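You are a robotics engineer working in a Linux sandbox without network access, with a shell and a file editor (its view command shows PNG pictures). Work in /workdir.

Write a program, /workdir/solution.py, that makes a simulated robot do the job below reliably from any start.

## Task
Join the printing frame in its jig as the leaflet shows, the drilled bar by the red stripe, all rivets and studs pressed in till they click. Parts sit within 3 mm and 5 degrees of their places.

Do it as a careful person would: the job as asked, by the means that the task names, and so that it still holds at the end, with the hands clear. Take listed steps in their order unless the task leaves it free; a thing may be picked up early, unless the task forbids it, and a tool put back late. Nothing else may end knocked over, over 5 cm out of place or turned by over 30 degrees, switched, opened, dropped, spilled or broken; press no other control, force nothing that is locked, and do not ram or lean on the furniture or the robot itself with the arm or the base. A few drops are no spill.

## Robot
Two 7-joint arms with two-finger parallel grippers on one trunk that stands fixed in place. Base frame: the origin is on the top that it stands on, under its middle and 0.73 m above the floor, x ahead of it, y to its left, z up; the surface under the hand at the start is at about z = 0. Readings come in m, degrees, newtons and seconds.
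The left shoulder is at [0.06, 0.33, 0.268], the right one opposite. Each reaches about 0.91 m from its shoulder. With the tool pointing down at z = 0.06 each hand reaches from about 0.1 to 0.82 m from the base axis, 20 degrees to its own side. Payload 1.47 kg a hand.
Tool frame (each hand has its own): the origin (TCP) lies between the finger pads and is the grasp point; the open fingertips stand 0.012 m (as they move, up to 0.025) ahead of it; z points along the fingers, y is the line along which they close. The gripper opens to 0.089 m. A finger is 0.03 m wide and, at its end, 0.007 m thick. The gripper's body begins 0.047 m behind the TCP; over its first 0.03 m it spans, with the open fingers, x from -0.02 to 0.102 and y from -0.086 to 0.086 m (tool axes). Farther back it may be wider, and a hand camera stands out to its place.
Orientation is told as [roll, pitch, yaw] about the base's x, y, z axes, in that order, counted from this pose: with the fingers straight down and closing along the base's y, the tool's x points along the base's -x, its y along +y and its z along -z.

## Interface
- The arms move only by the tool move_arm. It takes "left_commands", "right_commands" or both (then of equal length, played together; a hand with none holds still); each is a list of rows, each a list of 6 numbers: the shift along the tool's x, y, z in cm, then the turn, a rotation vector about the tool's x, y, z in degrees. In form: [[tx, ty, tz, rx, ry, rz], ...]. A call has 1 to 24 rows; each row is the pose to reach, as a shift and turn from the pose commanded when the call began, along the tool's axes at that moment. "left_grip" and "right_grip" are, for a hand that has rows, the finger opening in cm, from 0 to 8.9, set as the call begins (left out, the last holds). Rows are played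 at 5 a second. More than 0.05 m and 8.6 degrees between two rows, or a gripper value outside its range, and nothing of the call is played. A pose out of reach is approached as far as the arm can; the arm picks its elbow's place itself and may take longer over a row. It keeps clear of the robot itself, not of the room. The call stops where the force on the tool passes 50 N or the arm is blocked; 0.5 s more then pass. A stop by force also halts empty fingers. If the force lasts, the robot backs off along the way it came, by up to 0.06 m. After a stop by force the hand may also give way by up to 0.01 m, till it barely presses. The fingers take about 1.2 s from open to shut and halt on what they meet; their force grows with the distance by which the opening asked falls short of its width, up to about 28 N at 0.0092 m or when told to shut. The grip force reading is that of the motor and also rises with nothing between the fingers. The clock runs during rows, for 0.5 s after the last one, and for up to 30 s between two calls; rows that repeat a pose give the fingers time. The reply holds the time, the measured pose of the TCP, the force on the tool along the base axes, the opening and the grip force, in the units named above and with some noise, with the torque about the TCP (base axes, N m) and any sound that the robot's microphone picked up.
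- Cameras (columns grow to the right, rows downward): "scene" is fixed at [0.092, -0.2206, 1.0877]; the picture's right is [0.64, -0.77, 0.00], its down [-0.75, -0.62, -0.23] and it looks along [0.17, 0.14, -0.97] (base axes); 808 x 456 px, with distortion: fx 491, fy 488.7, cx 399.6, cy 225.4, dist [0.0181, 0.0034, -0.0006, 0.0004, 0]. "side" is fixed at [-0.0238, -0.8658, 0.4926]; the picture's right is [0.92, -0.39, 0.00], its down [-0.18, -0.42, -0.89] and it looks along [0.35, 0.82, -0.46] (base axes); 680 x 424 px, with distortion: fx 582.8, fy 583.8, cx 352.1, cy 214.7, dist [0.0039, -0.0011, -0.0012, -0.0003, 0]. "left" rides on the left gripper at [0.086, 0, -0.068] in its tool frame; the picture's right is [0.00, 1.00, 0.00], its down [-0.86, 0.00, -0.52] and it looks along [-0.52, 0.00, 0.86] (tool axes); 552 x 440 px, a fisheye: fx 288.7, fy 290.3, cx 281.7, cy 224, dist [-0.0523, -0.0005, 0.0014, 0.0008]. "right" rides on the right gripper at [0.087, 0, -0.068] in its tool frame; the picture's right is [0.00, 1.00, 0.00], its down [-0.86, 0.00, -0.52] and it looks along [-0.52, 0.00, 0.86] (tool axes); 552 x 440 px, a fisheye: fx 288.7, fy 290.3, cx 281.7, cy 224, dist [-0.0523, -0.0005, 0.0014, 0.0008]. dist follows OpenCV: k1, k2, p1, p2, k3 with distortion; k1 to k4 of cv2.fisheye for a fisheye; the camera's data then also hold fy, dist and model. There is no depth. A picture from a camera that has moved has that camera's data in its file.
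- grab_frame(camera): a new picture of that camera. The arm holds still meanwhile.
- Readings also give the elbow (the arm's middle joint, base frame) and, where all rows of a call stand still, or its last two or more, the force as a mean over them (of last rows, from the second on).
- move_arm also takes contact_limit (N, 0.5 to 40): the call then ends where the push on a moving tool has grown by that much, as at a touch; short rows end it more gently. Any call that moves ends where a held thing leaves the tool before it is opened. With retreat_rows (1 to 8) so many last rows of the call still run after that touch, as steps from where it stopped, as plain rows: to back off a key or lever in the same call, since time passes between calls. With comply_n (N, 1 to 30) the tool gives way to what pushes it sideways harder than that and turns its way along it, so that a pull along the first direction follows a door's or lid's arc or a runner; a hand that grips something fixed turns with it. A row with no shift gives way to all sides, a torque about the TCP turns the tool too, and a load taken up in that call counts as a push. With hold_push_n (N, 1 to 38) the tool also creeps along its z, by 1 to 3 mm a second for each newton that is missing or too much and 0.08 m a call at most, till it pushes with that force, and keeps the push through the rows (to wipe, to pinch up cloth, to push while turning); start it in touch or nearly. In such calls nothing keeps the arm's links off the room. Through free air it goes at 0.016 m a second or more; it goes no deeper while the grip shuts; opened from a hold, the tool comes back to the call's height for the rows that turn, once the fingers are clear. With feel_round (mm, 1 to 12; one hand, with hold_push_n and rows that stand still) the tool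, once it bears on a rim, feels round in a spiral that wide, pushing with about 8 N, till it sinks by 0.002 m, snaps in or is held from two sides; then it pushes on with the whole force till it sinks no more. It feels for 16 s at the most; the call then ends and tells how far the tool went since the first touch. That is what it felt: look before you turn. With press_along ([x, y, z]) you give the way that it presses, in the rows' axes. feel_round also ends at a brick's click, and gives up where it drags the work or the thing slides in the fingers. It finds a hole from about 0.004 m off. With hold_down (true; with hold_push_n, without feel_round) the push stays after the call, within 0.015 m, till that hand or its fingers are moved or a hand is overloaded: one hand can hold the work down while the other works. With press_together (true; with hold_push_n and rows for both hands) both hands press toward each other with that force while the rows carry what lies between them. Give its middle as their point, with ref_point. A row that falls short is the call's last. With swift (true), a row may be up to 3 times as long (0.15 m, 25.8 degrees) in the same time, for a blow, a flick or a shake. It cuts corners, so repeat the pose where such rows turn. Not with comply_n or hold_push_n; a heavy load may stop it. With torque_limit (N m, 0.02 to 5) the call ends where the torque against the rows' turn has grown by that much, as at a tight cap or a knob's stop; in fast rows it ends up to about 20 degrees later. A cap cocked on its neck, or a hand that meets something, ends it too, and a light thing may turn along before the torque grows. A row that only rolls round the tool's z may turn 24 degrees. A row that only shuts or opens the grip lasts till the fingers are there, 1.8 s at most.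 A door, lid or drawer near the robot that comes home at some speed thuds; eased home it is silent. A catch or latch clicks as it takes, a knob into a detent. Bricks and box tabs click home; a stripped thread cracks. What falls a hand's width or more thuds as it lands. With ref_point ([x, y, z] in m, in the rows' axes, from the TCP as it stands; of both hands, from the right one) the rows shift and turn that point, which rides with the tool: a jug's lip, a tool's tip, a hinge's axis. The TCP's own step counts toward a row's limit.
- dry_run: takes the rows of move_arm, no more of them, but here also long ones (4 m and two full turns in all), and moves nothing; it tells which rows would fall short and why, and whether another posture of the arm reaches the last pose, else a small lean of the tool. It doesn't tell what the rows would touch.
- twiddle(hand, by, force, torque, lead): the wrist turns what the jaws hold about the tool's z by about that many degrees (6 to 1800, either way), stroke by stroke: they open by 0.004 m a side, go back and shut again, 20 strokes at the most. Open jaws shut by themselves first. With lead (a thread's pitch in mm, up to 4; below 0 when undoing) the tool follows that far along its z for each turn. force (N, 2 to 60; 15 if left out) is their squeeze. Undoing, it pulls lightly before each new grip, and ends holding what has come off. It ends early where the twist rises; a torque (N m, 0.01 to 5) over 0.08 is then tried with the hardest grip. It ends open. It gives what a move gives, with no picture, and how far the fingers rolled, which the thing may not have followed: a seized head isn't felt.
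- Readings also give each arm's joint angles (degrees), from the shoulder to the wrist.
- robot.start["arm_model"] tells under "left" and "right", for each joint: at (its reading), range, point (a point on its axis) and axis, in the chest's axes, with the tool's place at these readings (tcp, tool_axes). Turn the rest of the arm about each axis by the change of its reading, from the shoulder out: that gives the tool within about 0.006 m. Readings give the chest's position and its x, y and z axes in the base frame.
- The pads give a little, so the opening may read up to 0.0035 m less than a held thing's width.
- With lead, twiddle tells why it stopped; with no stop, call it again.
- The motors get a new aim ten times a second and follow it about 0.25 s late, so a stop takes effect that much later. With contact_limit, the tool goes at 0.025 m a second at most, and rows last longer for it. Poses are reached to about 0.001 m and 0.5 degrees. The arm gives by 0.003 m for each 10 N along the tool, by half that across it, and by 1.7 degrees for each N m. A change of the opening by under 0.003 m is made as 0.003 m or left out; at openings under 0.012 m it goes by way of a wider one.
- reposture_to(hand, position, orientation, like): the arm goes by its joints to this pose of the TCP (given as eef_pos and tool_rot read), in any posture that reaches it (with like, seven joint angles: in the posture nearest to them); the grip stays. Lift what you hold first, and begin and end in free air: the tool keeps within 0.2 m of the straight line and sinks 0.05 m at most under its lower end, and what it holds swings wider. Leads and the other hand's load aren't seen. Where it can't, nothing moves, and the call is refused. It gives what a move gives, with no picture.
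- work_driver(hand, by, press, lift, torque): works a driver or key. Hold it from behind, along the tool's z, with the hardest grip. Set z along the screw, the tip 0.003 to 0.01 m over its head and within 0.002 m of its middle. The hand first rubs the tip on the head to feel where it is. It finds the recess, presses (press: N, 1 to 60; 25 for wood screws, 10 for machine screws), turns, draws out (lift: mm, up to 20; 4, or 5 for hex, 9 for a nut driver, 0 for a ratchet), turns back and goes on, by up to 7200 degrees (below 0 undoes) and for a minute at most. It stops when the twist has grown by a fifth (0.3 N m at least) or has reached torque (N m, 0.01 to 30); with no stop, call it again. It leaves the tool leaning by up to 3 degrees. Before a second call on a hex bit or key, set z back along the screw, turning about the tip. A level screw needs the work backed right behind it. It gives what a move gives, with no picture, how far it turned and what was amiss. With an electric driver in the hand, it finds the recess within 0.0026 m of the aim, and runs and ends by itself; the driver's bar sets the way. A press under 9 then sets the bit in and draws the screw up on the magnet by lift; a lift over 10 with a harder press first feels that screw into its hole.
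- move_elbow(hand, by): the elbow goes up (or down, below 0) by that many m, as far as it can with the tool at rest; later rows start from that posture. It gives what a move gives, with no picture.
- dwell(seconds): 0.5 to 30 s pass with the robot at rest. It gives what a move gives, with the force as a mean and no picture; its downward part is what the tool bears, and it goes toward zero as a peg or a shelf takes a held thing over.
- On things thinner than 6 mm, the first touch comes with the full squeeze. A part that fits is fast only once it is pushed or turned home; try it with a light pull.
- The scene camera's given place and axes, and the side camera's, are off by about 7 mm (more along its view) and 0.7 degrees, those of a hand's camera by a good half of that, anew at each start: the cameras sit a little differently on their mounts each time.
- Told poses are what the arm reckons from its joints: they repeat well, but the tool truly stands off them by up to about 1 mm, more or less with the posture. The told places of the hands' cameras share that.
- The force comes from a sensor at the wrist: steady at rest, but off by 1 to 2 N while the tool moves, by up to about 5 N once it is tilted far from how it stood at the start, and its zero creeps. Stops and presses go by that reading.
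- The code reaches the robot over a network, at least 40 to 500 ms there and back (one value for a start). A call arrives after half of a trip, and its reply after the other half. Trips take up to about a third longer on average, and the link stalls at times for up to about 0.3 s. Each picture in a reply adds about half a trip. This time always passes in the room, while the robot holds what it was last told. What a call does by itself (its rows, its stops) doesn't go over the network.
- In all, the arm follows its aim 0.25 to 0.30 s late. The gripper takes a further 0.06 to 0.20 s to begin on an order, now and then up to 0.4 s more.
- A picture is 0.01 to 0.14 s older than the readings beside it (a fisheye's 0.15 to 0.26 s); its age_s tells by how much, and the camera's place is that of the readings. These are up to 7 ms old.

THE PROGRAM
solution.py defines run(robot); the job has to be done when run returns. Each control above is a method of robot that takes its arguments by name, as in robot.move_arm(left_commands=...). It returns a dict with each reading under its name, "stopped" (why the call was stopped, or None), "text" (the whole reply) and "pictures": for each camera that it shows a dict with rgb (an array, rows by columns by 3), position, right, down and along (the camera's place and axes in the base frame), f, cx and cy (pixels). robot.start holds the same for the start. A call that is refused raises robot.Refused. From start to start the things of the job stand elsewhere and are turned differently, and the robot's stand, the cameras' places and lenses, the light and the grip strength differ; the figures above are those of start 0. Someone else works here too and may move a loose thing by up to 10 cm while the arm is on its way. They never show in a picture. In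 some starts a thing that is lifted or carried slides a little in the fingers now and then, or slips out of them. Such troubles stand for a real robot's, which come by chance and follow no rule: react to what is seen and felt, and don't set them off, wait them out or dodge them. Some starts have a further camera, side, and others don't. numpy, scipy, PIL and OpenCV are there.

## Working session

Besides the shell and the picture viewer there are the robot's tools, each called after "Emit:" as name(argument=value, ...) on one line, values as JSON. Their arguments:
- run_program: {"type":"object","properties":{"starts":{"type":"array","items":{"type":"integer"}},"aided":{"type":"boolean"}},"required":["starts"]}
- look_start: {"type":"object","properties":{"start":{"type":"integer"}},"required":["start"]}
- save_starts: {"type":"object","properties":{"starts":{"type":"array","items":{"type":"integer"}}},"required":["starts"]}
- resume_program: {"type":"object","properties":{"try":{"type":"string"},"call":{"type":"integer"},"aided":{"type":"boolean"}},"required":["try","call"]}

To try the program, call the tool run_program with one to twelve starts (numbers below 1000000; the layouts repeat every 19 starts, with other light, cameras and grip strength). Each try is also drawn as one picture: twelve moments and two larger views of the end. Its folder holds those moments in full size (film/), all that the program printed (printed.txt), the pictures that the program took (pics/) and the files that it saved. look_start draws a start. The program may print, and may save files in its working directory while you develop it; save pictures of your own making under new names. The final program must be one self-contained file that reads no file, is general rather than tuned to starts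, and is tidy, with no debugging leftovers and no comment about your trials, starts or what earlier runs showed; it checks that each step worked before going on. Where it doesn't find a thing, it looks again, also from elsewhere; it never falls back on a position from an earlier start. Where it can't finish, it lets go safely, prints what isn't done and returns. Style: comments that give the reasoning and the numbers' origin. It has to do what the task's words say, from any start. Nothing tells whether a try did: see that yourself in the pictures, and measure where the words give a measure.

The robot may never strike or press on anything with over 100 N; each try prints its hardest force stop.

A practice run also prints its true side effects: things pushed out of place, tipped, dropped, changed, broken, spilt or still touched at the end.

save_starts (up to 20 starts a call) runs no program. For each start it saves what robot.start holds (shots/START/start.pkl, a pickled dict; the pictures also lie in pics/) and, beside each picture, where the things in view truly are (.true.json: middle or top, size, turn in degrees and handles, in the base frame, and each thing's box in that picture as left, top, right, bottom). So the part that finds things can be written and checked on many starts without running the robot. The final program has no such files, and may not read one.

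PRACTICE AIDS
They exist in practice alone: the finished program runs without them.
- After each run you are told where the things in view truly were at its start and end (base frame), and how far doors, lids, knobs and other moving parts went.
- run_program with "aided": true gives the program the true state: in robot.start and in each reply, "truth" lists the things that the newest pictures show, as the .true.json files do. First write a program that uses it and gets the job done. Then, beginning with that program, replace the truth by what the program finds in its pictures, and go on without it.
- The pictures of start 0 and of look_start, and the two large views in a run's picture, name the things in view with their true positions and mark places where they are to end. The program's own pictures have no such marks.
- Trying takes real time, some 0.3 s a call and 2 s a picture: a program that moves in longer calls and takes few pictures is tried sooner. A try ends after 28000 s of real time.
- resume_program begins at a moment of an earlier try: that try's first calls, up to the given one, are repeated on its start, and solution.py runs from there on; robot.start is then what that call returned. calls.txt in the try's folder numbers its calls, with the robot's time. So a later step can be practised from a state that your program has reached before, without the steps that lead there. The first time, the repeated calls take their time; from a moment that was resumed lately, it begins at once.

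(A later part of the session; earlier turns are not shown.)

```bash
cd /workdir; cat dev/base.py dev/rec.py dev/e3.py dev/e4.py; cat dev/t9.py; cat v/all.txt | head -150
```

```text
import sys,pickle,glob,json,os,time
for f in sorted(glob.glob('/workdir/src/[a-y]*.py')): exec(compile(open(f).read(),f,'exec'))
np.set_printoptions(precision=4,suppress=True,linewidth=170)
def draw(view,things,k=2,crop=None,meas=True):
    im=np.clip(view.colour[:,:,::-1]*150,0,255).astype(np.uint8); im=cv2.resize(im,None,fx=k,fy=k,interpolation=cv2.INTER_CUBIC)
    for t in things:
        o=Outline(view,t,[u for u in things if u is not t]).measure(3)
        for p,h in zip(o.pixel,o.hits()):
            cv2.circle(im,tuple(np.round(((p+0.5)*k-0.5)*16).astype(int)),16,(0,255,0) if h>0.4 else (255,0,255),-1,cv2.LINE_AA,4)
    cs,_=cv2.findContours(cv2.resize(view.clear(),None,fx=k,fy=k).astype(np.uint8),cv2.RETR_LIST,cv2.CHAIN_APPROX_NONE); cv2.drawContours(im,cs,-1,(255,128,0),1)
    if crop is not None:
        P,s=crop; c=(view.project(np.array(P))+0.5)*k; im=cv2.getRectSubPix(im,(s,s),(float(c[0]),float(c[1])))
    return im
def mosaic(ims,n,name='/workdir/v/a.png'):
    ims=list(ims)
    while len(ims)%n: ims.append(ims[0]*0)
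    cv2.imwrite(name,np.vstack([np.hstack(ims[i:i+n]) for i in range(0,len(ims),n)]))
def dimfit(groups,fn,par,free,reaches=(8,6,4,3,3,3),cams=True):
    """groups: list of (thing, freedom, views, others); fits poses, camera mounts and shape parameters"""
    cl=list({id(v.camera):v.camera for g in groups for v in g[2]}.values()) if cams else []
    n=len(free)+6*len(groups)+6*len(cl)
    for reach in reaches:
        base=fn(**par); D=[[ (b.corners-a.corners)/0.01 for a,b in zip(base,fn(**{**par,k:par[k]+0.01}))] for k in free]
        H=np.zeros((n,n)); g=np.zeros(n); E=[]
        for gi,(t,fr,views,oth) in enumerate(groups):
            t.solids=base
            for v in views:
                o=Outline(v,t,oth).measure(reach)
                if not len(o.local): continue
                e,rate,w=o.errors(); J=np.zeros((len(e),n)); rl=rate@t.T[:3,:3]
                for si,s in enumerate(base):
                    m=o.solid==si
                    if not m.any(): continue
                    i0,i1=s.edges[o.edge[m],0],s.edges[o.edge[m],1]
                    f=(np.linalg.norm(o.local[m]-s.corners[i0],axis=1)/np.linalg.norm(s.corners[i1]-s.corners[i0],axis=1))[:,None]
                    for k in range(len(free)): J[m,k]=((D[k][si][i0]*(1-f)+D[k][si][i1]*f)*rl[m]).sum(1)
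                a=len(free)+6*gi; J[:,a:a+6]=np.hstack([rl,np.cross(o.local,rl)])*np.array(fr)
                if cams:
                    a=len(free)+6*len(groups)+6*[id(c) for c in cl].index(id(v.camera)); rc=rate@v.T[:3,:3]
                    J[:,a:a+6]=-np.hstack([rc,np.cross(apply(inv(v.T),w),rc)])
                W=o.weights(e,reach); H+=(J.T*W)@J; g+=(J.T*W)@e; E+=list(o.hits())
        H+=np.diag(np.r_[[0.3]*len(free),([4e4]*3+[100]*3)*(len(groups)+len(cl))]); x=np.linalg.solve(H,g)
        for k,name in enumerate(free): par[name]+=x[k]
        for gi,G in enumerate(groups): a=len(free)+6*gi; G[0].T=G[0].T@nudge(x[a:a+6])
        for ci,c in enumerate(cl): a=len(free)+6*len(groups)+6*ci; c.mount=c.mount@nudge(x[a:a+6])
    for G in groups: G[0].solids=fn(**par)
    print('hits %.2f'%np.mean(E),{k:round(float(v),2) for k,v in par.items()})
    return par
def tw(T): return np.r_[T[:3,3]*1000,Rotation.from_matrix(T[:3,:3]).as_rotvec(degrees=True)].round(2)
def load(run):
    D=pickle.load(open(glob.glob(f'/workdir/runs/{run}*/log.pkl')[0],'rb')); st=D['start']
    C={h:Camera(st['pictures'][h]['rgb']) for h in ('left','right')}; V=[]
    def tool(r,h): return pose(r[h+'_eef_pos'],Rotation.from_euler('xyz',r[h+'_tool_rot'],degrees=True).as_matrix()@DOWN)
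    M={h:inv(tool(st,h))@View(C[h],st['pictures'][h],None,0).told for h in C}
    for l in D['log']:
        h=l['cam']; p=dict(l['pic']); p['rgb']=cv2.imdecode(p['rgb'],1)
        if h not in C: V.append(p); continue
        v=View(C[h],p,None,l['read'][h+'_width']); v.tool=v.told@inv(M[h]); v.hand=h; v.truth=l['truth']; v.read=l['read']; v.n=l['n']; V.append(v)
    return st,C,V
def loadcal(n,run='007'):
    st,C,V=load(f'{run}_start{n}'); M,JT=pickle.load(open('/workdir/v/mounts.pkl','rb'))[n]
    for h in C: C[h].mount=M[h]
    return st,[v for v in V if v.hand=='left'],[v for v in V if v.hand=='right'],JT


import pickle as _pk, time as _tm
class Recorder:
    """Development only: logs calls and keeps the pictures."""
    def __init__(s, robot, quiet=False):
        s.r=robot; s.start=robot.start; s.Refused=robot.Refused; s.log=[]; s.n=0; s.last=robot.start; s.t0=_tm.time(); s.lines=[]; s.quiet=quiet
    def say(s,*a):
        s.lines.append(' '.join(str(x) for x in a))
        if not s.quiet: print(*a)
    def __getattr__(s, name):
        def f(**kw):
            try: r=getattr(s.r,name)(**kw)
            except s.Refused as e:
                s.say('  [refused %s: %s]'%(name,e)); raise
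            s.n+=1
            if name=='grab_frame':
                c=kw['camera']; p=dict(r['pictures'][c]); p['rgb']=cv2.imencode('.png',p['rgb'])[1]
                s.log.append(dict(n=s.n,cam=c,pic=p,truth=r.get('truth'),read={k:v for k,v in s.last.items() if k not in('pictures','text','truth','arm_model')}))
                s.say('  [%d picture %d %s]'%(s.n,len(s.log)-1,c))
            elif 'left_eef_pos' in r:
                s.last=r; h=kw.get('hand') or ('left' if 'left_commands' in kw else 'right')
                extra=[l for l in r['text'].split('\n') if not re.match(r'(t:|left_|right_|chest|left joints|right joints)',l)]
                opt={k:(np.round(v,2).tolist()) for k,v in kw.items() if k not in('hand','position','orientation','left_commands','right_commands','like')}
                dq=' dq=%.0f'%np.abs(np.array(kw['like'])-r[h+'_joint angles']).max() if 'like' in kw else ''
                s.say('  [%d %s %s t=%.0f/%.0f p=%s r=%s F=%s w=%.1f/%.0f q=%s%s %s %s]'%(s.n,name[:4],h[0],r['t'],_tm.time()-s.t0,np.round(np.array(r[h+'_eef_pos'])*1000,1).tolist(),r[h+'_tool_rot'],r[h+'_ft_force'],r[h+'_width']*1000,r[h+'_finger_force'],np.round(r[h+'_joint angles']).astype(int).tolist(),dq,opt or '',' | '.join(extra)))
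            return r
        return f
    def save(s):
        _pk.dump(dict(start=s.start,log=s.log),open('log.pkl','wb')); open('trace.txt','w').write('\n'.join(s.lines)+'\n')


class Sc:
    def __init__(s,t): s.t=t
    def things(s): return s.t
def truth_things(start):
    out=[]
    for t in start['truth']:
        sx,sy,sz=np.array(t['size'])*500; T=upright(*t['centre'],t['yaw'])
        if 'leaflet' in t['name']: out.append(Thing('leaflet',[Solid([(x,y,z) for x in(-sx,sx) for y,z in((-sy,-sz),(sy,-sz),(sy,sz),(sy-70,sz))],'paper')],T))
        else: out.append(Thing(t['name'],[box((-sx,sx),(-sy,sy),(-sz,sz),'x')],T))
    return out
def aim_at(arm,P,yaw,pitch,d,below=-8):
    R=rot(Z,yaw)@rot(Y,pitch)@DOWN; cam=R@arm.told_mount[:3,:3]
    ray=cam@np.array([0,np.sin(np.radians(below)),np.cos(np.radians(below))])
    return pose(np.array(P)-d*ray-R@arm.told_mount[:3,3],R)
def run(robot):
    robot=Recorder(robot)
    try: go(robot)
    finally: robot.save()
def go(robot):
    sc=Sc(truth_things(robot.start)); tr={t['name']:t for t in robot.start['truth']}
    L,R=Arm(robot,'left',sc),Arm(robot,'right',sc); L.other,R.other=R,L
    J=np.array(tr['frame jig']['centre'])*[1,1,0]
    def shot(a,T):
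        try:
            if hand_room(T,a.hand(),sc.things())<0.015: print('tight'); return
            a.travel_to(T); a.look()
        except Trouble as e: print('T',e)
    R.travel_to(looking_down((0.32,-0.50,0.25),-60))
    for a in (L,R):
        for yaw,pitch,d in ((0,20,0.33),(-80,20,0.3),(-170,0,0.3),(80,20,0.3),(40,-20,0.3),(-40,45,0.3)):
            shot(a,aim_at(a,J,yaw*a.side,pitch,d))
        a.set_opening(0.026); a.look(); a.set_opening(0.0); a.look()
        for P in (J+[0,0.03*a.side,0],np.array([0.14,0.17*a.side,0])):
            T=looking_down(P+[0,0,0.1],-60*a.side); a.travel_to(T); a.line(shifted(T,-0.055*Z))
            for k in range(3):
                print('  precise',np.round((a.T[:3,3]-P-[0,0,0.045])*1000,1)); a.line(shifted(T,-0.055*Z))
            a.line(shifted(T,-0.08*Z),stride=0.0012,contact_limit=3); a.line(a.T,rest=2)
            a.line(T)
        a.set_opening(0.088)
        if a is L:
            B=np.array([0.32,0.28,0.02])
            for P,yaw,pitch,d in ((B,0,20,0.36),(B,-90,20,0.33),(B,90,20,0.33),(B+[0.08,0.05,0],-90,10,0.22),(B+[-0.05,0.05,0],-90,10,0.22),(B+[0.06,-0.03,0],-150,10,0.22)): shot(a,aim_at(a,P,yaw,pitch,d))
            a.travel_to(looking_down((0.33,0.33,0.3),-60))
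        else:
            B=np.array(tr['rivet board']['centre'])
            for yaw,pitch,d in ((0,20,0.36),(90,20,0.33),(-90,20,0.33)): shot(a,aim_at(a,B,yaw,pitch,d))
            ps=[t for t in robot.start['truth'] if 'push' in t['name']][:3]+[t for t in robot.start['truth'] if 'stud' in t['name']][:1]
            for t in ps:
                for yaw,pitch in ((20,-10),(100,0),(180,-15)): shot(a,aim_at(a,t['centre'],yaw,pitch,0.19))
def go(robot):
    sc=Sc(truth_things(robot.start)); tr={t['name']:t for t in robot.start['truth']}
    L,R=Arm(robot,'left',sc),Arm(robot,'right',sc); L.other,R.other=R,L
    J=np.array(tr['frame jig']['centre'])*[1,1,0]
    def shot(a,T):
        try:
            if hand_room(T,a.hand(),sc.things())<0.015: robot.say('tight'); return
            a.travel_to(T); a.look()
        except Trouble as e: robot.say('T',e)
    R.travel_to(looking_down((0.32,-0.50,0.25),-60))
    for a in (L,R):
        for yaw,pitch,d in ((0,20,0.36),(40,-20,0.3),(90,20,0.3),(180,0,0.3),(-100,20,0.3)):
            shot(a,aim_at(a,J,yaw*a.side,pitch,d))
        if a is L:
            B=np.array([0.32,0.29,0.02])
            for P,yaw,pitch,d in ((B,-90,20,0.38),(B,180,10,0.33),(B,90,20,0.38)): shot(a,aim_at(a,P,yaw,pitch,d))
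            for t in [t for t in robot.start['truth'] if 'bar' in t['name']]:
                if t['name']=='drilled long bar' or t['name']=='short bar':
                    for yaw in (110,-160): shot(a,aim_at(a,t['centre'],yaw,10,0.22))
            a.travel_to(looking_down((0.33,0.33,0.3),100))
        else:
            B=np.array([0.32,-0.35,0.02])
            for yaw,pitch,d in ((90,20,0.38),(180,10,0.33),(-90,20,0.38)): shot(a,aim_at(a,B,yaw,pitch,d))
            ps=[t for t in robot.start['truth'] if 'push' in t['name']]+[t for t in robot.start['truth'] if 'stud' in t['name']][:1]
            for t in ps:
                for yaw,pitch in ((110,-10),(180,-15),(250,-10)): shot(a,aim_at(a,t['centre'],yaw,pitch,0.19))
            a.set_opening(0.026); a.look(); a.set_opening(0.016); a.look()
def run(robot):
    robot=Recorder(robot,True)
    try: go(robot)
    finally: robot.save()
exec(open('/workdir/dev/base.py').read())
G=[];ims=[]
for n in (12,15,9,17):
    st,L,R,JT=loadcal(n); t=[t for t in st['truth'] if 'leaflet' in t['name']][0]
    T=upright(*t['centre'][:2],0,t['yaw'])@pose((0,-0.096,0)); G.append((Thing('l',LEAFLET,T),FLAT>1e-3,L[:8]+R[:8],[]))
    if n in(9,15): ims+=[(v,G[-1][0]) for v in (L[0],L[1],L[3],R[2])]
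T0=[g[0].T.copy() for g in G]
dimfit(G,leaflet_shape,dict(w=210,d=110,h=265),['w','d','h'],(14,14,10,8,6,4,3,3),cams=False); print([tw(inv(a)@g[0].T) for a,g in zip(T0,G)])
mosaic([np.vstack([draw(v,[t],0.85),cv2.cvtColor(cv2.resize((v.map('paper')*255).astype(np.uint8),None,fx=0.85,fy=0.85),cv2.COLOR_GRAY2BGR)]) for v,t in ims],4)
for f in sorted(glob.glob('/workdir/shots/*/start.pkl'))[:34:3]:
    s=pickle.load(open(f,'rb')); print(f.split('/')[3],s['left_eef_pos'],s['left_tool_rot'],s['right_eef_pos'],s['right_tool_rot'])
== 0 ['scene', 'right', 'left', 'side'] [0.3885, 0.0508, 0.306] [-0.1, -0.1, -0.1] [0.3583, -0.2931, 0.3389] [0.0, 0.0, -0.1] [0.0, -0.0002, 0.2679] [1.0, -0.0004, 0.0] [ 0.092  -0.2206  1.0877] 288.7 (440, 552, 3)
    black push rivet [0.271, -0.378, 0.028] [0.016, 0.016, 0.031] -90.0 0
    black push rivet [0.296, -0.227, 0.007] [0.016, 0.016, 0.031] 63.0 78
    black push rivet [0.297, -0.196, 0.007] [0.016, 0.016, 0.031] 35.0 78
    black push rivet [0.373, -0.432, 0.008] [0.016, 0.016, 0.031] -67.0 92
    drilled long bar [0.31, 0.322, 0.021] [0.26, 0.026, 0.024] -2.0 0
    frame jig [0.308, -0.011, 0.015] [0.3, 0.25, 0.03] -90.0 0
    frame leaflet [0.578, 0.023, 0.133] [0.42, 0.193, 0.265] -91.0 0
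    plain long bar [0.305, 0.206, 0.021] [0.26, 0.026, 0.024] -2.0 0
    red register stud [0.401, -0.378, 0.036] [0.02, 0.02, 0.034] -90.0 0
    red register stud [0.401, -0.318, 0.036] [0.02, 0.02, 0.034] -90.0 0
    rivet board [0.336, -0.348, 0.017] [0.14, 0.22, 0.033] -90.0 0
    short bar [0.307, 0.264, 0.021] [0.21, 0.026, 0.024] -2.0 0
    short bar [0.356, 0.383, 0.021] [0.21, 0.026, 0.024] 176.0 0
    timber board [0.312, 0.293, 0.009] [0.23, 0.28, 0.017] -92.0 0
== 1 ['scene', 'right', 'left', 'side'] [0.4617, -0.033, 0.3233] [0.0, 0.0, 0.0] [0.4193, -0.4299, 0.2771] [0.0, 0.0, -0.1] [-0.0001, 0.0, 0.2679] [1.0, 0.0, 0.0] [-0.0246  0.0368  1.0463] 288.7 (440, 552, 3)
    black push rivet [0.289, -0.249, 0.007] [0.016, 0.016, 0.031] 169.0 78
    black push rivet [0.351, -0.25, 0.007] [0.016, 0.016, 0.031] 177.0 78
    black push rivet [0.356, -0.479, 0.016] [0.016, 0.016, 0.031] 104.0 78
    black push rivet [0.405, -0.467, 0.028] [0.016, 0.016, 0.031] -120.0 0
    drilled long bar [0.297, 0.265, 0.021] [0.26, 0.026, 0.024] 178.0 0
    frame jig [0.358, -0.061, 0.015] [0.3, 0.25, 0.03] -90.0 0
    frame leaflet [0.635, -0.005, 0.133] [0.42, 0.193, 0.265] -89.0 0
    plain long bar [0.316, 0.153, 0.021] [0.26, 0.026, 0.024] 6.0 0
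    red register stud [0.461, -0.499, 0.036] [0.02, 0.02, 0.034] -120.0 0
    red register stud [0.491, -0.447, 0.036] [0.02, 0.02, 0.034] -120.0 0
    rivet board [0.419, -0.441, 0.017] [0.14, 0.22, 0.033] -120.0 0
    short bar [0.31, 0.211, 0.021] [0.21, 0.026, 0.024] 6.0 0
    short bar [0.319, 0.35, 0.021] [0.21, 0.026, 0.024] 2.0 0
    timber board [0.31, 0.24, 0.009] [0.23, 0.28, 0.017] -84.0 0
== 2 ['scene', 'right', 'left', 'side'] [0.4618, 0.032, 0.3203] [-0.1, -0.1, -0.1] [0.4, -0.4982, 0.3495] [0.0, -0.2, 0.0] [0.0001, 0.0002, 0.2679] [1.0, 0.0, 0.0] [0.0615 0.0051 1.0863] 288.7 (440, 552, 3)
    black push rivet [0.309, -0.253, 0.007] [0.016, 0.016, 0.031] 25.0 78
    black push rivet [0.357, -0.472, 0.016] [0.016, 0.016, 0.031] -34.0 78
    black push rivet [0.372, -0.239, 0.007] [0.016, 0.016, 0.031] -50.0 78
    black push rivet [0.404, -0.455, 0.028] [0.016, 0.016, 0.031] -120.0 0
    drilled long bar [0.304, 0.257, 0.021] [0.26, 0.026, 0.024] 2.0 0
    frame jig [0.358, -0.061, 0.015] [0.3, 0.25, 0.03] -90.0 0
    frame leaflet [0.63, -0.075, 0.133] [0.42, 0.193, 0.265] -99.0 0
    plain long bar [0.308, 0.141, 0.021] [0.26, 0.026, 0.024] 2.0 0
    red register stud [0.46, -0.487, 0.036] [0.02, 0.02, 0.034] -120.0 0
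    red register stud [0.49, -0.435, 0.036] [0.02, 0.02, 0.034] -120.0 0
    rivet board [0.418, -0.429, 0.017] [0.14, 0.22, 0.033] -120.0 0
    short bar [0.306, 0.199, 0.021] [0.21, 0.026, 0.024] 2.0 0
    short bar [0.344, 0.359, 0.018] [0.21, 0.026, 0.024] 16.0 12
    timber board [0.308, 0.228, 0.009] [0.23, 0.28, 0.017] -88.0 0
== 3 ['scene', 'right', 'left', 'side'] [0.4627, 0.0123, 0.25] [0.0, 0.0, 0.0] [0.3709, -0.3744, 0.3479] [0.1, 0.0, -0.1] [-0.0, 0.0001, 0.268] [1.0, 0.0, 0.0] [0.0445 0.0355 1.0941] 288.7 (440, 552, 3)
    black push rivet [0.244, -0.415, 0.007] [0.016, 0.016, 0.031] 64.0 78
    black push rivet [0.244, -0.283, 0.028] [0.016, 0.016, 0.031] -91.0 0
    black push rivet [0.309, -0.285, 0.028] [0.016, 0.016, 0.031] -91.0 0
    black push rivet [0.313, -0.429, 0.007] [0.016, 0.016, 0.031] 74.0 78
    drilled long bar [0.32, 0.32, 0.021] [0.26, 0.026, 0.024] 5.0 0
    frame jig [0.315, -0.047, 0.015] [0.3, 0.25, 0.03] -76.0 0
    frame leaflet [0.595, 0.0, 0.133] [0.42, 0.193, 0.265] -92.0 0
    plain long bar [0.289, 0.19, 0.021] [0.26, 0.026, 0.024] 10.0 0
    red register stud [0.372, -0.346, 0.036] [0.02, 0.02, 0.034] -91.0 0
    red register stud [0.374, -0.286, 0.036] [0.02, 0.02, 0.034] -91.0 0
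    rivet board [0.308, -0.315, 0.017] [0.14, 0.22, 0.033] -91.0 0
    short bar [0.268, 0.407, 0.02] [0.21, 0.026, 0.024] 16.0 17
    short bar [0.324, 0.262, 0.021] [0.21, 0.026, 0.024] 5.0 0
    timber board [0.325, 0.291, 0.009] [0.23, 0.28, 0.017] -85.0 0
== 4 ['scene', 'right', 'left', 'side'] [0.3888, 0.0456, 0.2809] [0.0, 0.0, -0.1] [0.362, -0.2885, 0.332] [0.0, 0.0, -0.1] [-0.0, 0.0001, 0.2681] [1.0, -0.0004, 0.0] [-0.0716 -0.1247  1.0727] 288.7 (440, 552, 3)
    black push rivet [0.296, -0.376, 0.028] [0.016, 0.016, 0.031] -70.0 0
    black push rivet [0.311, -0.272, 0.007] [0.016, 0.016, 0.031] -76.0 78
    black push rivet [0.366, -0.449, 0.016] [0.016, 0.016, 0.031] -167.0 78
    black push rivet [0.376, -0.537, 0.007] [0.016, 0.016, 0.031] 50.0 78
    drilled long bar [0.347, 0.3, 0.021] [0.26, 0.026, 0.024] -24.0 0
    frame jig [0.358, -0.061, 0.015] [0.3, 0.25, 0.03] -90.0 0
    frame leaflet [0.628, -0.041, 0.133] [0.42, 0.193, 0.265] -90.0 0
    plain long bar [0.301, 0.194, 0.021] [0.26, 0.026, 0.024] -24.0 0
    red register stud [0.418, -0.332, 0.036] [0.02, 0.02, 0.034] -70.0 0
    red register stud [0.438, -0.388, 0.036] [0.02, 0.02, 0.034] -70.0 0
    rivet board [0.367, -0.382, 0.017] [0.14, 0.22, 0.033] -70.0 0
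    short bar [0.324, 0.247, 0.021] [0.21, 0.026, 0.024] -24.0 0
    short bar [0.371, 0.353, 0.021] [0.21, 0.026, 0.024] -24.0 0
    timber board [0.338, 0.272, 0.009] [0.23, 0.28, 0.017] -114.0 0
== 5 ['scene', 'right', 'left', 'side'] [0.38, 0.0955, 0.3403] [0.0, 0.0, 0.0] [0.4401, -0.2822, 0.2534] [0.0, 0.0, -0.1] [-0.0001, 0.0001, 0.2679] [1.0, -0.0004, 0.0] [-0.0445  0.0059  1.0891] 288.7 (440, 552, 3)
    black push rivet [0.256, -0.246, 0.028] [0.016, 0.016, 0.031] -84.0 0
    black push rivet [0.266, -0.409, 0.007] [0.016, 0.016, 0.031] 123.0 78
    black push rivet [0.298, -0.168, 0.013] [0.016, 0.016, 0.031] 119.0 114
    black push rivet [0.302, -0.328, 0.016] [0.016, 0.016, 0.031] 141.0 78
    drilled long bar [0.282, 0.313, 0.021] [0.26, 0.026, 0.024] 5.0 0
    frame jig [0.308, -0.011, 0.015] [0.3, 0.25, 0.03] -90.0 0
    frame leaflet [0.585, -0.051, 0.133] [0.42, 0.193, 0.265] -90.0 0
    plain long bar [0.292, 0.197, 0.021] [0.26, 0.026, 0.024] 5.0 0
    red register stud [0.385, -0.233, 0.036] [0.02, 0.02, 0.034] -84.0 0
    red register stud [0.391, -0.292, 0.036] [0.02, 0.02, 0.034] -84.0 0
    rivet board [0.323, -0.269, 0.017] [0.14, 0.22, 0.033] -84.0 0
    short bar [0.287, 0.255, 0.021] [0.21, 0.026, 0.024] 5.0 0
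    short bar [0.311, 0.416, 0.019] [0.21, 0.026, 0.024] 36.0 8
    timber board [0.287, 0.284, 0.009] [0.23, 0.28, 0.017] -85.0 0
== 6 ['scene', 'right', 'left', 'side'] [0.463, 0.0047, 0.3327] [0.0, 0.1, 0.0] [0.4639, -0.4416, 0.2428] [0.0, 0.0, 0.0] [0.0002, -0.0001, 0.268] [1.0, -0.0004, 0.0] [ 0.0331 -0.0438  1.0787] 288.7 (440, 552, 3)
    black push rivet [0.321, -0.252, 0.007] [0.016, 0.016, 0.031] -80.0 78
    black push rivet [0.344, -0.454, 0.007] [0.016, 0.016, 0.031] -119.0 78
    black push rivet [0.345, -0.335, 0.028] [0.016, 0.016, 0.031] -91.0 0
    black push rivet [0.409, -0.396, 0.028] [0.016, 0.016, 0.031] -91.0 0
    drilled long bar [0.3, 0.302, 0.021] [0.26, 0.026, 0.024] -13.0 0
    frame jig [0.358, -0.061, 0.015] [0.3, 0.25, 0.03] -90.0 0
    frame leaflet [0.606, -0.034, 0.133] [0.42, 0.193, 0.265] -90.0 0
    plain long bar [0.291, 0.182, 0.021] [0.26, 0.026, 0.024] -17.0 0
    red register stud [0.474, -0.396, 0.036] [0.02, 0.02, 0.034] -91.0 0
    red register stud [0.475, -0.336, 0.036] [0.02, 0.02, 0.034] -91.0 0
    rivet board [0.41, -0.366, 0.017] [0.14, 0.22, 0.033] -91.0 0
    short bar [0.309, 0.238, 0.021] [0.21, 0.026, 0.024] -17.0 0
    short bar [0.343, 0.348, 0.021] [0.21, 0.026, 0.024] -17.0 0
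    timber board [0.32, 0.264, 0.009] [0.23, 0.28, 0.017] -107.0 0
== 7 ['scene', 'right', 'left', 'side'] [0.3908, -0.0295, 0.3092] [0.0, 0.0, 0.1] [0.2294, -0.6928, 0.2696] [0.0, 0.0, 0.0] [-0.0, 0.0001, 0.268] [1.0, 0.0, 0.0] [ 0.5203 -0.229   1.1718] 288.7 (440, 552, 3)
    black push rivet [0.327, -0.455, 0.028] [0.016, 0.016, 0.031] -90.0 0
    black push rivet [0.328, -0.395, 0.028] [0.016, 0.016, 0.031] -90.0 0
    black push rivet [0.392, -0.456, 0.028] [0.016, 0.016, 0.031] -90.0 0
    black push rivet [0.392, -0.236, 0.007] [0.016, 0.016, 0.031] 30.0 78
    drilled long bar [0.329, 0.3, 0.021] [0.26, 0.026, 0.024] 9.0 0
    frame jig [0.308, -0.055, 0.015] [0.3, 0.25, 0.03] -10.0 0
    frame leaflet [0.641, -0.019, 0.133] [0.42, 0.193, 0.265] -85.0 0
    plain long bar [0.346, 0.185, 0.021] [0.26, 0.026, 0.024] 9.0 0
    red register stud [0.457, -0.456, 0.036] [0.02, 0.02, 0.034] -90.0 0
    red register stud [0.458, -0.396, 0.036] [0.02, 0.02, 0.034] -90.0 0
    rivet board [0.392, -0.426, 0.017] [0.14, 0.22, 0.033] -90.0 0
    short bar [0.32, 0.357, 0.021] [0.21, 0.026, 0.024] 9.0 0
    short bar [0.338, 0.242, 0.021] [0.21, 0.026, 0.024] 9.0 0
    timber board [0.336, 0.272, 0.009] [0.23, 0.28, 0.017] -81.0 0
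== 8 ['scene', 'right', 'left', 'side'] [0.4625, -0.02, 0.3278] [0.0, 0.0, 0.0] [0.419, -0.331, 0.2778] [0.0, 0.0, 0.0] [0.0001, 0.0001, 0.2681] [1.0, 0.0, 0.0] [0.3277 0.0434 1.0866] 288.7 (440, 552, 3)
    black push rivet [0.293, -0.331, 0.028] [0.016, 0.016, 0.031] -90.0 0
    black push rivet [0.331, -0.454, 0.007] [0.016, 0.016, 0.031] -101.0 78
    black push rivet [0.349, -0.268, 0.007] [0.016, 0.016, 0.031] -178.0 78
    black push rivet [0.376, -0.456, 0.016] [0.016, 0.016, 0.031] -73.0 180
    drilled long bar [0.325, 0.303, 0.021] [0.26, 0.026, 0.024] -1.0 0
    frame jig [0.358, -0.061, 0.015] [0.3, 0.25, 0.03] -90.0 0
    frame leaflet [0.615, -0.081, 0.133] [0.42, 0.193, 0.265] -96.0 0
    plain long bar [0.324, 0.187, 0.021] [0.26, 0.026, 0.024] -1.0 0
    red register stud [0.423, -0.391, 0.036] [0.02, 0.02, 0.034] -90.0 0
    red register stud [0.423, -0.331, 0.036] [0.02, 0.02, 0.034] -90.0 0
    rivet board [0.358, -0.361, 0.017] [0.14, 0.22, 0.033] -90.0 0
    short bar [0.325, 0.245, 0.021] [0.21, 0.026, 0.024] -1.0 0
    short bar [0.326, 0.361, 0.021] [0.21, 0.026, 0.024] -1.0 0
== 9 ['scene', 'right', 'left', 'side'] [0.382, 0.0898, 0.3454] [0.1, 0.0, 0.1] [0.3665, -0.2825, 0.3496] [0.0, 0.0, -0.1] [-0.0001, 0.0, 0.2679] [1.0, -0.0004, 0.0] [ 0.1633 -0.1313  1.047 ] 288.7 (440, 552, 3)
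    black push rivet [0.285, -0.167, 0.016] [0.016, 0.016, 0.031] 155.0 180
    black push rivet [0.301, -0.33, 0.012] [0.016, 0.016, 0.031] -105.0 110
    black push rivet [0.345, -0.227, 0.028] [0.016, 0.016, 0.031] -89.0 0
    black push rivet [0.397, -0.364, 0.007] [0.016, 0.016, 0.031] 134.0 78
    drilled long bar [0.299, 0.342, 0.021] [0.26, 0.026, 0.024] 10.0 0
    frame jig [0.338, -0.009, 0.015] [0.3, 0.25, 0.03] -173.0 0
    frame leaflet [0.637, 0.031, 0.133] [0.42, 0.193, 0.265] -96.0 0
    plain long bar [0.32, 0.228, 0.021] [0.26, 0.026, 0.024] 10.0 0
    red register stud [0.41, -0.225, 0.036] [0.02, 0.02, 0.034] -89.0 0
    red register stud [0.411, -0.285, 0.036] [0.02, 0.02, 0.034] -89.0 0
    rivet board [0.346, -0.257, 0.017] [0.14, 0.22, 0.033] -89.0 0
    short bar [0.289, 0.399, 0.021] [0.21, 0.026, 0.024] 10.0 0
    short bar [0.309, 0.285, 0.021] [0.21, 0.026, 0.024] 10.0 0
    timber board [0.307, 0.314, 0.009] [0.23, 0.28, 0.017] -80.0 0
== 10 ['scene', 'right', 'left', 'side'] [0.462, 0.0222, 0.2912] [0.0, 0.2, 0.1] [0.428, -0.4229, 0.2787] [0.0, 0.0, 0.0] [0.0001, -0.0001, 0.2679] [1.0, 0.0, 0.0] [0.004  0.0038 1.0377] 288.7 (440, 552, 3)
```

```bash
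cd /workdir; cat v/all.txt | tail -n +151 | cut -c1-110; ls runs runs/007_start12; cat runs/007_start12/trace.txt | head -40 | cut -c1-260
```

```text
    black push rivet [0.322, -0.237, 0.007] [0.016, 0.016, 0.031] 103.0 78
    black push rivet [0.364, -0.411, 0.028] [0.016, 0.016, 0.031] -105.0 0
    black push rivet [0.394, -0.271, 0.007] [0.016, 0.016, 0.031] -24.0 78
    black push rivet [0.427, -0.428, 0.028] [0.016, 0.016, 0.031] -105.0 0
    drilled long bar [0.372, 0.271, 0.021] [0.26, 0.026, 0.024] -2.0 0
    frame jig [0.358, -0.061, 0.015] [0.3, 0.25, 0.03] -90.0 0
    frame leaflet [0.64, -0.051, 0.133] [0.42, 0.193, 0.265] -90.0 0
    plain long bar [0.348, 0.15, 0.021] [0.26, 0.026, 0.024] 173.0 0
    red register stud [0.489, -0.445, 0.036] [0.02, 0.02, 0.034] -105.0 0
    red register stud [0.505, -0.387, 0.036] [0.02, 0.02, 0.034] -105.0 0
    rivet board [0.435, -0.399, 0.017] [0.14, 0.22, 0.033] -105.0 0
    short bar [0.314, 0.367, 0.019] [0.21, 0.026, 0.024] -172.0 17
    short bar [0.369, 0.213, 0.021] [0.21, 0.026, 0.024] -2.0 0
    timber board [0.373, 0.242, 0.009] [0.23, 0.28, 0.017] -92.0 0
== 11 ['scene', 'right', 'left', 'side'] [0.4904, -0.0134, 0.2878] [0.0, -0.1, 0.0] [0.3615, -0.2892, 0.3126] 
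    black push rivet [0.292, -0.304, 0.028] [0.016, 0.016, 0.031] -104.0 0
    black push rivet [0.298, -0.402, 0.016] [0.016, 0.016, 0.031] 143.0 78
    black push rivet [0.328, -0.442, 0.007] [0.016, 0.016, 0.031] 35.0 78
    black push rivet [0.365, -0.228, 0.007] [0.016, 0.016, 0.031] 132.0 78
    drilled long bar [0.34, 0.259, 0.021] [0.26, 0.026, 0.024] 5.0 0
    frame jig [0.358, -0.061, 0.015] [0.3, 0.25, 0.03] -90.0 0
    frame leaflet [0.629, -0.118, 0.133] [0.42, 0.193, 0.265] -95.0 0
    plain long bar [0.35, 0.144, 0.021] [0.26, 0.026, 0.024] 5.0 0
    red register stud [0.404, -0.392, 0.036] [0.02, 0.02, 0.034] -104.0 0
    red register stud [0.418, -0.334, 0.036] [0.02, 0.02, 0.034] -104.0 0
    rivet board [0.348, -0.348, 0.017] [0.14, 0.22, 0.033] -104.0 0
    short bar [0.301, 0.333, 0.021] [0.21, 0.026, 0.024] 2.0 0
    short bar [0.345, 0.201, 0.021] [0.21, 0.026, 0.024] 5.0 0
    timber board [0.346, 0.231, 0.009] [0.23, 0.28, 0.017] -85.0 0
== 12 ['scene', 'right', 'left', 'side'] [0.4623, 0.0161, 0.3401] [0.0, 0.0, -0.1] [0.379, -0.2656, 0.3474] [0
    black push rivet [0.257, -0.406, 0.007] [0.016, 0.016, 0.031] -115.0 78
    black push rivet [0.259, -0.222, 0.007] [0.016, 0.016, 0.031] -166.0 78
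    black push rivet [0.351, -0.383, 0.016] [0.016, 0.016, 0.031] 179.0 78
    black push rivet [0.361, -0.225, 0.007] [0.016, 0.016, 0.031] 43.0 78
    drilled long bar [0.289, 0.311, 0.021] [0.26, 0.026, 0.024] -2.0 0
    frame jig [0.308, -0.011, 0.015] [0.3, 0.25, 0.03] -90.0 0
    frame leaflet [0.594, -0.005, 0.133] [0.42, 0.193, 0.265] -96.0 0
    plain long bar [0.285, 0.195, 0.021] [0.26, 0.026, 0.024] -2.0 0
    red register stud [0.394, -0.354, 0.036] [0.02, 0.02, 0.034] -94.0 0
    red register stud [0.397, -0.295, 0.036] [0.02, 0.02, 0.034] -94.0 0
    rivet board [0.331, -0.32, 0.017] [0.14, 0.22, 0.033] -94.0 0
    short bar [0.257, 0.434, 0.013] [0.21, 0.026, 0.024] 180.0 90
    short bar [0.287, 0.253, 0.021] [0.21, 0.026, 0.024] -2.0 0
== 13 ['scene', 'right', 'left', 'side'] [0.4518, 0.1003, 0.2799] [0.0, 0.0, 0.0] [0.3377, -0.3163, 0.3398] [-
    black push rivet [0.255, -0.197, 0.007] [0.016, 0.016, 0.031] -94.0 78
    black push rivet [0.272, -0.342, 0.028] [0.016, 0.016, 0.031] -119.0 0
    black push rivet [0.298, -0.191, 0.007] [0.016, 0.016, 0.031] 80.0 78
    black push rivet [0.329, -0.374, 0.028] [0.016, 0.016, 0.031] -119.0 0
    drilled long bar [0.292, 0.341, 0.021] [0.26, 0.026, 0.024] 9.0 0
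    frame jig [0.308, -0.011, 0.015] [0.3, 0.25, 0.03] -90.0 0
    frame leaflet [0.591, 0.03, 0.133] [0.42, 0.193, 0.265] -84.0 0
    plain long bar [0.31, 0.226, 0.021] [0.26, 0.026, 0.024] 9.0 0
    red register stud [0.385, -0.406, 0.036] [0.02, 0.02, 0.034] -119.0 0
    red register stud [0.415, -0.354, 0.036] [0.02, 0.02, 0.034] -119.0 0
    rivet board [0.343, -0.348, 0.017] [0.14, 0.22, 0.033] -119.0 0
    short bar [0.283, 0.398, 0.021] [0.21, 0.026, 0.024] 9.0 0
    short bar [0.301, 0.284, 0.021] [0.21, 0.026, 0.024] 9.0 0
    timber board [0.299, 0.313, 0.009] [0.23, 0.28, 0.017] -81.0 0
== 14 ['scene', 'right', 'left', 'side'] [0.5187, 0.0072, 0.2654] [0.0, 0.1, 0.1] [0.4154, -0.4882, 0.276] [-0
    black push rivet [0.324, -0.414, 0.011] [0.016, 0.016, 0.031] -87.0 105
    black push rivet [0.333, -0.309, 0.028] [0.016, 0.016, 0.031] -89.0 0
    black push rivet [0.343, -0.478, 0.007] [0.016, 0.016, 0.031] -92.0 78
    black push rivet [0.378, -0.245, 0.007] [0.016, 0.016, 0.031] -135.0 78
    drilled long bar [0.348, 0.245, 0.021] [0.26, 0.026, 0.024] -4.0 0
    frame jig [0.318, -0.082, 0.015] [0.3, 0.25, 0.03] 92.0 0
    frame leaflet [0.646, -0.033, 0.133] [0.42, 0.193, 0.265] -96.0 0
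    plain long bar [0.341, 0.13, 0.021] [0.26, 0.026, 0.024] -4.0 0
    red register stud [0.463, -0.307, 0.036] [0.02, 0.02, 0.034] -89.0 0
    red register stud [0.464, -0.367, 0.036] [0.02, 0.02, 0.034] -89.0 0
    rivet board [0.399, -0.338, 0.017] [0.14, 0.22, 0.033] -89.0 0
    short bar [0.345, 0.187, 0.021] [0.21, 0.026, 0.024] -4.0 0
    short bar [0.352, 0.303, 0.021] [0.21, 0.026, 0.024] -4.0 0
    timber board [0.349, 0.216, 0.009] [0.23, 0.28, 0.017] -94.0 0
== 15 ['scene', 'right', 'left', 'side'] [0.5194, -0.0008, 0.2602] [0.0, 0.0, 0.0] [0.4338, -0.3619, 0.2477] [
    black push rivet [0.305, -0.297, 0.012] [0.016, 0.016, 0.031] 84.0 51
    black push rivet [0.316, -0.402, 0.028] [0.016, 0.016, 0.031] -81.0 0
    black push rivet [0.358, -0.434, 0.015] [0.016, 0.016, 0.031] -51.0 71
    black push rivet [0.389, -0.294, 0.016] [0.016, 0.016, 0.031] -17.0 78
    drilled long bar [0.305, 0.322, 0.021] [0.26, 0.026, 0.024] -1.0 0
    frame jig [0.281, -0.032, 0.015] [0.3, 0.25, 0.03] -108.0 0
    frame leaflet [0.579, 0.023, 0.133] [0.42, 0.193, 0.265] -92.0 0
    plain long bar [0.302, 0.206, 0.021] [0.26, 0.026, 0.024] -1.0 0
    red register stud [0.435, -0.322, 0.036] [0.02, 0.02, 0.034] -81.0 0
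    red register stud [0.444, -0.382, 0.036] [0.02, 0.02, 0.034] -81.0 0
    rivet board [0.375, -0.362, 0.017] [0.14, 0.22, 0.033] -81.0 0
    short bar [0.241, 0.417, 0.02] [0.21, 0.026, 0.024] 161.0 13
    short bar [0.338, 0.263, 0.021] [0.21, 0.026, 0.024] -2.0 0
    timber board [0.307, 0.293, 0.009] [0.23, 0.28, 0.017] -91.0 0
== 16 ['scene', 'right', 'left', 'side'] [0.3896, 0.0339, 0.3184] [0.0, 0.1, 0.0] [0.469, -0.312, 0.2504] [-0.
    black push rivet [0.285, -0.43, 0.007] [0.016, 0.016, 0.031] 22.0 78
    black push rivet [0.322, -0.284, 0.016] [0.016, 0.016, 0.031] 1.0 78
    black push rivet [0.339, -0.207, 0.007] [0.016, 0.016, 0.031] -89.0 78
    black push rivet [0.354, -0.386, 0.028] [0.016, 0.016, 0.031] -104.0 0
    drilled long bar [0.294, 0.341, 0.021] [0.26, 0.026, 0.024] -11.0 0
    frame jig [0.308, -0.011, 0.015] [0.3, 0.25, 0.03] -90.0 0
    frame leaflet [0.583, -0.016, 0.133] [0.42, 0.193, 0.265] -85.0 0
    plain long bar [0.272, 0.227, 0.021] [0.26, 0.026, 0.024] -11.0 0
    red register stud [0.417, -0.402, 0.036] [0.02, 0.02, 0.034] -104.0 0
    red register stud [0.432, -0.344, 0.036] [0.02, 0.02, 0.034] -104.0 0
    rivet board [0.361, -0.357, 0.017] [0.14, 0.22, 0.033] -104.0 0
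    short bar [0.283, 0.284, 0.021] [0.21, 0.026, 0.024] -11.0 0
    short bar [0.357, 0.412, 0.021] [0.21, 0.026, 0.024] -32.0 0
    timber board [0.291, 0.312, 0.009] [0.23, 0.28, 0.017] -101.0 0
== 17 ['scene', 'right', 'left', 'side'] [0.5659, 0.0342, 0.2522] [0.0, -0.1, 0.0] [0.4346, -0.3865, 0.3239] [
    black push rivet [0.26, -0.405, 0.011] [0.016, 0.016, 0.031] -124.0 105
    black push rivet [0.272, -0.208, 0.007] [0.016, 0.016, 0.031] 72.0 78
    black push rivet [0.313, -0.314, 0.028] [0.016, 0.016, 0.031] -118.0 0
    black push rivet [0.354, -0.436, 0.016] [0.016, 0.016, 0.031] 175.0 78
    drilled long bar [0.288, 0.337, 0.021] [0.26, 0.026, 0.024] -13.0 0
    frame jig [0.308, -0.011, 0.015] [0.3, 0.25, 0.03] -90.0 0
    frame leaflet [0.59, 0.021, 0.133] [0.42, 0.193, 0.265] -84.0 0
    plain long bar [0.263, 0.224, 0.021] [0.26, 0.026, 0.024] -13.0 0
    red register stud [0.4, -0.428, 0.036] [0.02, 0.02, 0.034] -118.0 0
    red register stud [0.428, -0.375, 0.036] [0.02, 0.02, 0.034] -118.0 0
    rivet board [0.357, -0.371, 0.017] [0.14, 0.22, 0.033] -118.0 0
    short bar [0.275, 0.281, 0.021] [0.21, 0.026, 0.024] -13.0 0
    short bar [0.277, 0.418, 0.021] [0.21, 0.026, 0.024] -4.0 0
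== 18 ['scene', 'right', 'left', 'side'] [0.3853, 0.0688, 0.2844] [0.0, 0.0, -0.1] [0.3738, -0.2739, 0.3352] [
    black push rivet [0.233, -0.381, 0.016] [0.016, 0.016, 0.031] 138.0 78
    black push rivet [0.258, -0.199, 0.007] [0.016, 0.016, 0.031] -44.0 78
    black push rivet [0.279, -0.386, 0.016] [0.016, 0.016, 0.031] -39.0 78
    black push rivet [0.286, -0.203, 0.007] [0.016, 0.016, 0.031] -134.0 78
    drilled long bar [0.291, 0.311, 0.021] [0.26, 0.026, 0.024] 5.0 0
    frame jig [0.308, -0.011, 0.015] [0.3, 0.25, 0.03] -90.0 0
    frame leaflet [0.588, 0.029, 0.133] [0.42, 0.193, 0.265] -82.0 0
    plain long bar [0.302, 0.196, 0.021] [0.26, 0.026, 0.024] 5.0 0
    red register stud [0.352, -0.354, 0.036] [0.02, 0.02, 0.034] -92.0 0
    red register stud [0.354, -0.294, 0.036] [0.02, 0.02, 0.034] -92.0 0
    rivet board [0.288, -0.322, 0.017] [0.14, 0.22, 0.033] -92.0 0
    short bar [0.296, 0.254, 0.021] [0.21, 0.026, 0.024] 5.0 0
    short bar [0.315, 0.413, 0.019] [0.21, 0.026, 0.024] -150.0 9
    timber board [0.297, 0.283, 0.009] [0.23, 0.28, 0.017] -85.0 0
runs:
003_start15
004_start0
005_start7
006_start0
007_start12
007_start15
007_start17
007_start9

runs/007_start12:
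calls.txt
film
film.png
log.pkl
pics
printed.txt
solution.py
trace.txt
  [1 repo r t=2/2 p=[320.2, -500.2, 249.2] r=[0.2, 0.0, -59.8] F=[-0.2, -0.1, 0.1] w=88.8/0 q=[-10, -35, -20, 143, -12, 71, -142] dq=1  ]
  [2 repo l t=4/3 p=[345.8, -12.3, 266.8] r=[-0.1, 20.1, -0.3] F=[0.5, 0.0, -0.1] w=88.8/0 q=[36, 6, 8, 103, 13, 86, -140] dq=3  ]
  [3 dwel r t=5/3 p=[320.4, -499.9, 249.6] r=[0.2, -0.1, -59.7] F=[-0.2, -0.1, 0.2] w=88.8/0 q=[-10, -35, -20, 143, -12, 71, -142] {'seconds': 0.5} ]
  [4 picture 0 left]
  [5 repo l t=8/6 p=[230.7, -77.1, 185.1] r=[0.0, -19.9, 40.0] F=[0.1, -0.5, 0.3] w=88.8/0 q=[24, 6, 54, 120, -24, 68, -51] dq=0  ]
  [6 dwel r t=9/7 p=[320.5, -499.9, 249.6] r=[0.2, -0.1, -59.7] F=[-0.3, -0.2, 0.0] w=88.8/0 q=[-10, -35, -20, 143, -12, 71, -142] {'seconds': 0.5} ]
  [7 picture 1 left]
  [8 repo l t=11/9 p=[308.5, 30.3, 207.2] r=[-0.1, 20.0, 90.1] F=[0.0, 0.1, -0.1] w=88.8/0 q=[36, -24, 8, 148, 25, 44, -63] dq=0  ]
  [9 dwel r t=12/10 p=[320.4, -500.0, 249.6] r=[0.2, -0.1, -59.8] F=[-0.1, -0.2, 0.1] w=88.8/0 q=[-10, -35, -20, 143, -12, 71, -142] {'seconds': 0.5} ]
  [10 picture 2 left]
  [11 repo l t=15/12 p=[340.4, -10.6, 208.7] r=[-0.1, -0.1, -179.9] F=[-0.2, -0.2, 0.2] w=88.8/0 q=[33, -4, 17, 125, 2, 60, 50] dq=2  ]
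  [12 dwel r t=17/13 p=[320.5, -499.9, 249.6] r=[0.2, -0.1, -59.8] F=[0.0, -0.2, 0.2] w=88.8/0 q=[-10, -35, -20, 143, -12, 71, -142] {'seconds': 0.5} ]
  [13 picture 3 left]
  [14 repo l t=20/16 p=[299.5, -52.2, 207.5] r=[-0.1, 19.9, -99.9] F=[0.2, -0.4, 0.1] w=88.8/0 q=[43, 11, 22, 106, -15, 80, 151] dq=4  ]
  [15 dwel r t=21/17 p=[320.4, -499.9, 249.6] r=[0.2, -0.1, -59.8] F=[0.0, -0.1, 0.3] w=88.8/0 q=[-10, -35, -20, 143, -12, 71, -142] {'seconds': 0.5} ]
  [16 picture 4 left]
  [17 repo l t=24/19 p=[319.4, 252.6, 306.5] r=[-0.2, 19.9, -90.0] F=[0.2, -0.4, 0.2] w=88.8/0 q=[22, -34, 7, 135, -13, 89, 119] dq=2  ]
  [18 dwel r t=25/20 p=[320.5, -499.9, 249.6] r=[0.2, -0.1, -59.8] F=[-0.1, 0.1, 0.4] w=88.8/0 q=[-10, -35, -20, 143, -12, 71, -142] {'seconds': 0.5} ]
  [19 picture 5 left]
  [20 repo l t=29/23 p=[321.5, 291.0, 260.3] r=[-0.1, 10.1, 179.8] F=[-0.2, 0.0, 0.0] w=88.8/0 q=[10, -54, 0, 155, -2, 68, 10] dq=0  ]
  [21 dwel r t=30/23 p=[320.5, -499.9, 249.6] r=[0.2, -0.1, -59.8] F=[0.0, 0.2, 0.2] w=88.8/0 q=[-10, -35, -20, 143, -12, 71, -142] {'seconds': 0.5} ]
  [22 picture 6 left]
  [23 repo l t=33/26 p=[320.4, 326.7, 306.7] r=[0.0, 19.8, 90.0] F=[-0.2, -0.2, -0.2] w=88.8/0 q=[-24, -41, 5, 140, 22, 89, -112] dq=0  ]
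  [24 dwel r t=34/27 p=[320.4, -499.9, 249.6] r=[0.2, -0.1, -59.8] F=[0.1, 0.3, 0.2] w=88.8/0 q=[-10, -35, -20, 143, -12, 71, -142] {'seconds': 0.5} ]
  [25 picture 7 left]
tight
  [26 repo l t=36/29 p=[391.0, 238.9, 367.0] r=[-10.9, 34.3, 90.2] F=[-0.2, -0.2, -0.2] w=88.8/0 q=[-13, -38, 4, 135, 39, 79, -103] dq=0  ]
  [27 repo l t=38/30 p=[498.9, 224.2, 239.9] r=[0.2, 59.1, 138.5] F=[-0.3, -0.3, 0.2] w=88.8/0 q=[11, -22, -5, 152, 96, 28, -118] dq=1  ]
  [28 repo l t=40/32 p=[512.9, 339.1, 575.1] r=[-85.4, 46.1, 85.7] F=[-0.1, -0.8, 0.7] w=88.8/0 q=[-4, -40, 8, 133, 92, 6, -131] dq=0  ]
  [29 repo l t=42/33 p=[471.7, 188.6, 372.1] r=[-39.1, 58.4, 119.0] F=[-0.4, -0.4, 0.4] w=88.8/0 q=[20, -34, 14, 143, 120, -11, -129] dq=10  ]
  [30 repo l t=44/34 p=[235.1, 427.7, 146.8] r=[0.2, 10.0, -159.8] F=[0.1, 0.3, 0.2] w=88.8/0 q=[15, -34, -30, 156, 156, -46, -156] dq=4  ]
  [31 dwel r t=45/35 p=[320.5, -499.9, 249.6] r=[0.2, -0.1, -59.7] F=[0.2, 0.4, 0.0] w=88.8/0 q=[-10, -35, -20, 143, -12, 71, -142] {'seconds': 0.5} ]
  [32 picture 8 left]
  [33 repo l t=50/40 p=[370.0, -132.1, 481.2] r=[-3.4, 75.6, 113.3] F=[0.2, -0.3, 0.0] w=88.8/0 q=[2, -29, 47, 124, 103, 22, -88] dq=1  ]
  [34 repo l t=52/41 p=[543.4, 152.9, 410.4] r=[-6.6, 63.8, 131.5] F=[-0.2, -0.2, 0.3] w=88.8/0 q=[-16, -27, 26, 134, 83, 35, -89] dq=2  ]
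  [35 repo l t=54/42 p=[457.3, 320.3, 293.7] r=[-18.1, 57.9, 126.9] F=[-0.1, -0.2, 0.5] w=88.8/0 q=[-13, -41, 1, 160, 77, 38, -110] dq=1  ]
  [36 repo l t=56/44 p=[281.6, 333.1, 154.1] r=[-0.2, 10.0, 110.1] F=[0.3, 0.0, 0.2] w=88.8/0 q=[-30, -56, 20, 170, 29, 67, -100] dq=2  ]
  [37 dwel r t=57/44 p=[320.0, -500.3, 249.6] r=[0.2, -0.1, -59.8] F=[-0.1, 0.4, 0.3] w=88.8/0 q=[-10, -35, -20, 143, -12, 71, -142] {'seconds': 0.5} ]
  [38 picture 9 left]
  [39 repo l t=60/47 p=[266.9, 303.7, 154.0] r=[-0.1, 10.0, -159.9] F=[0.0, 0.0, 0.2] w=88.8/0 q=[-11, -73, 28, 176, 25, 67, 11] dq=1  ]
```

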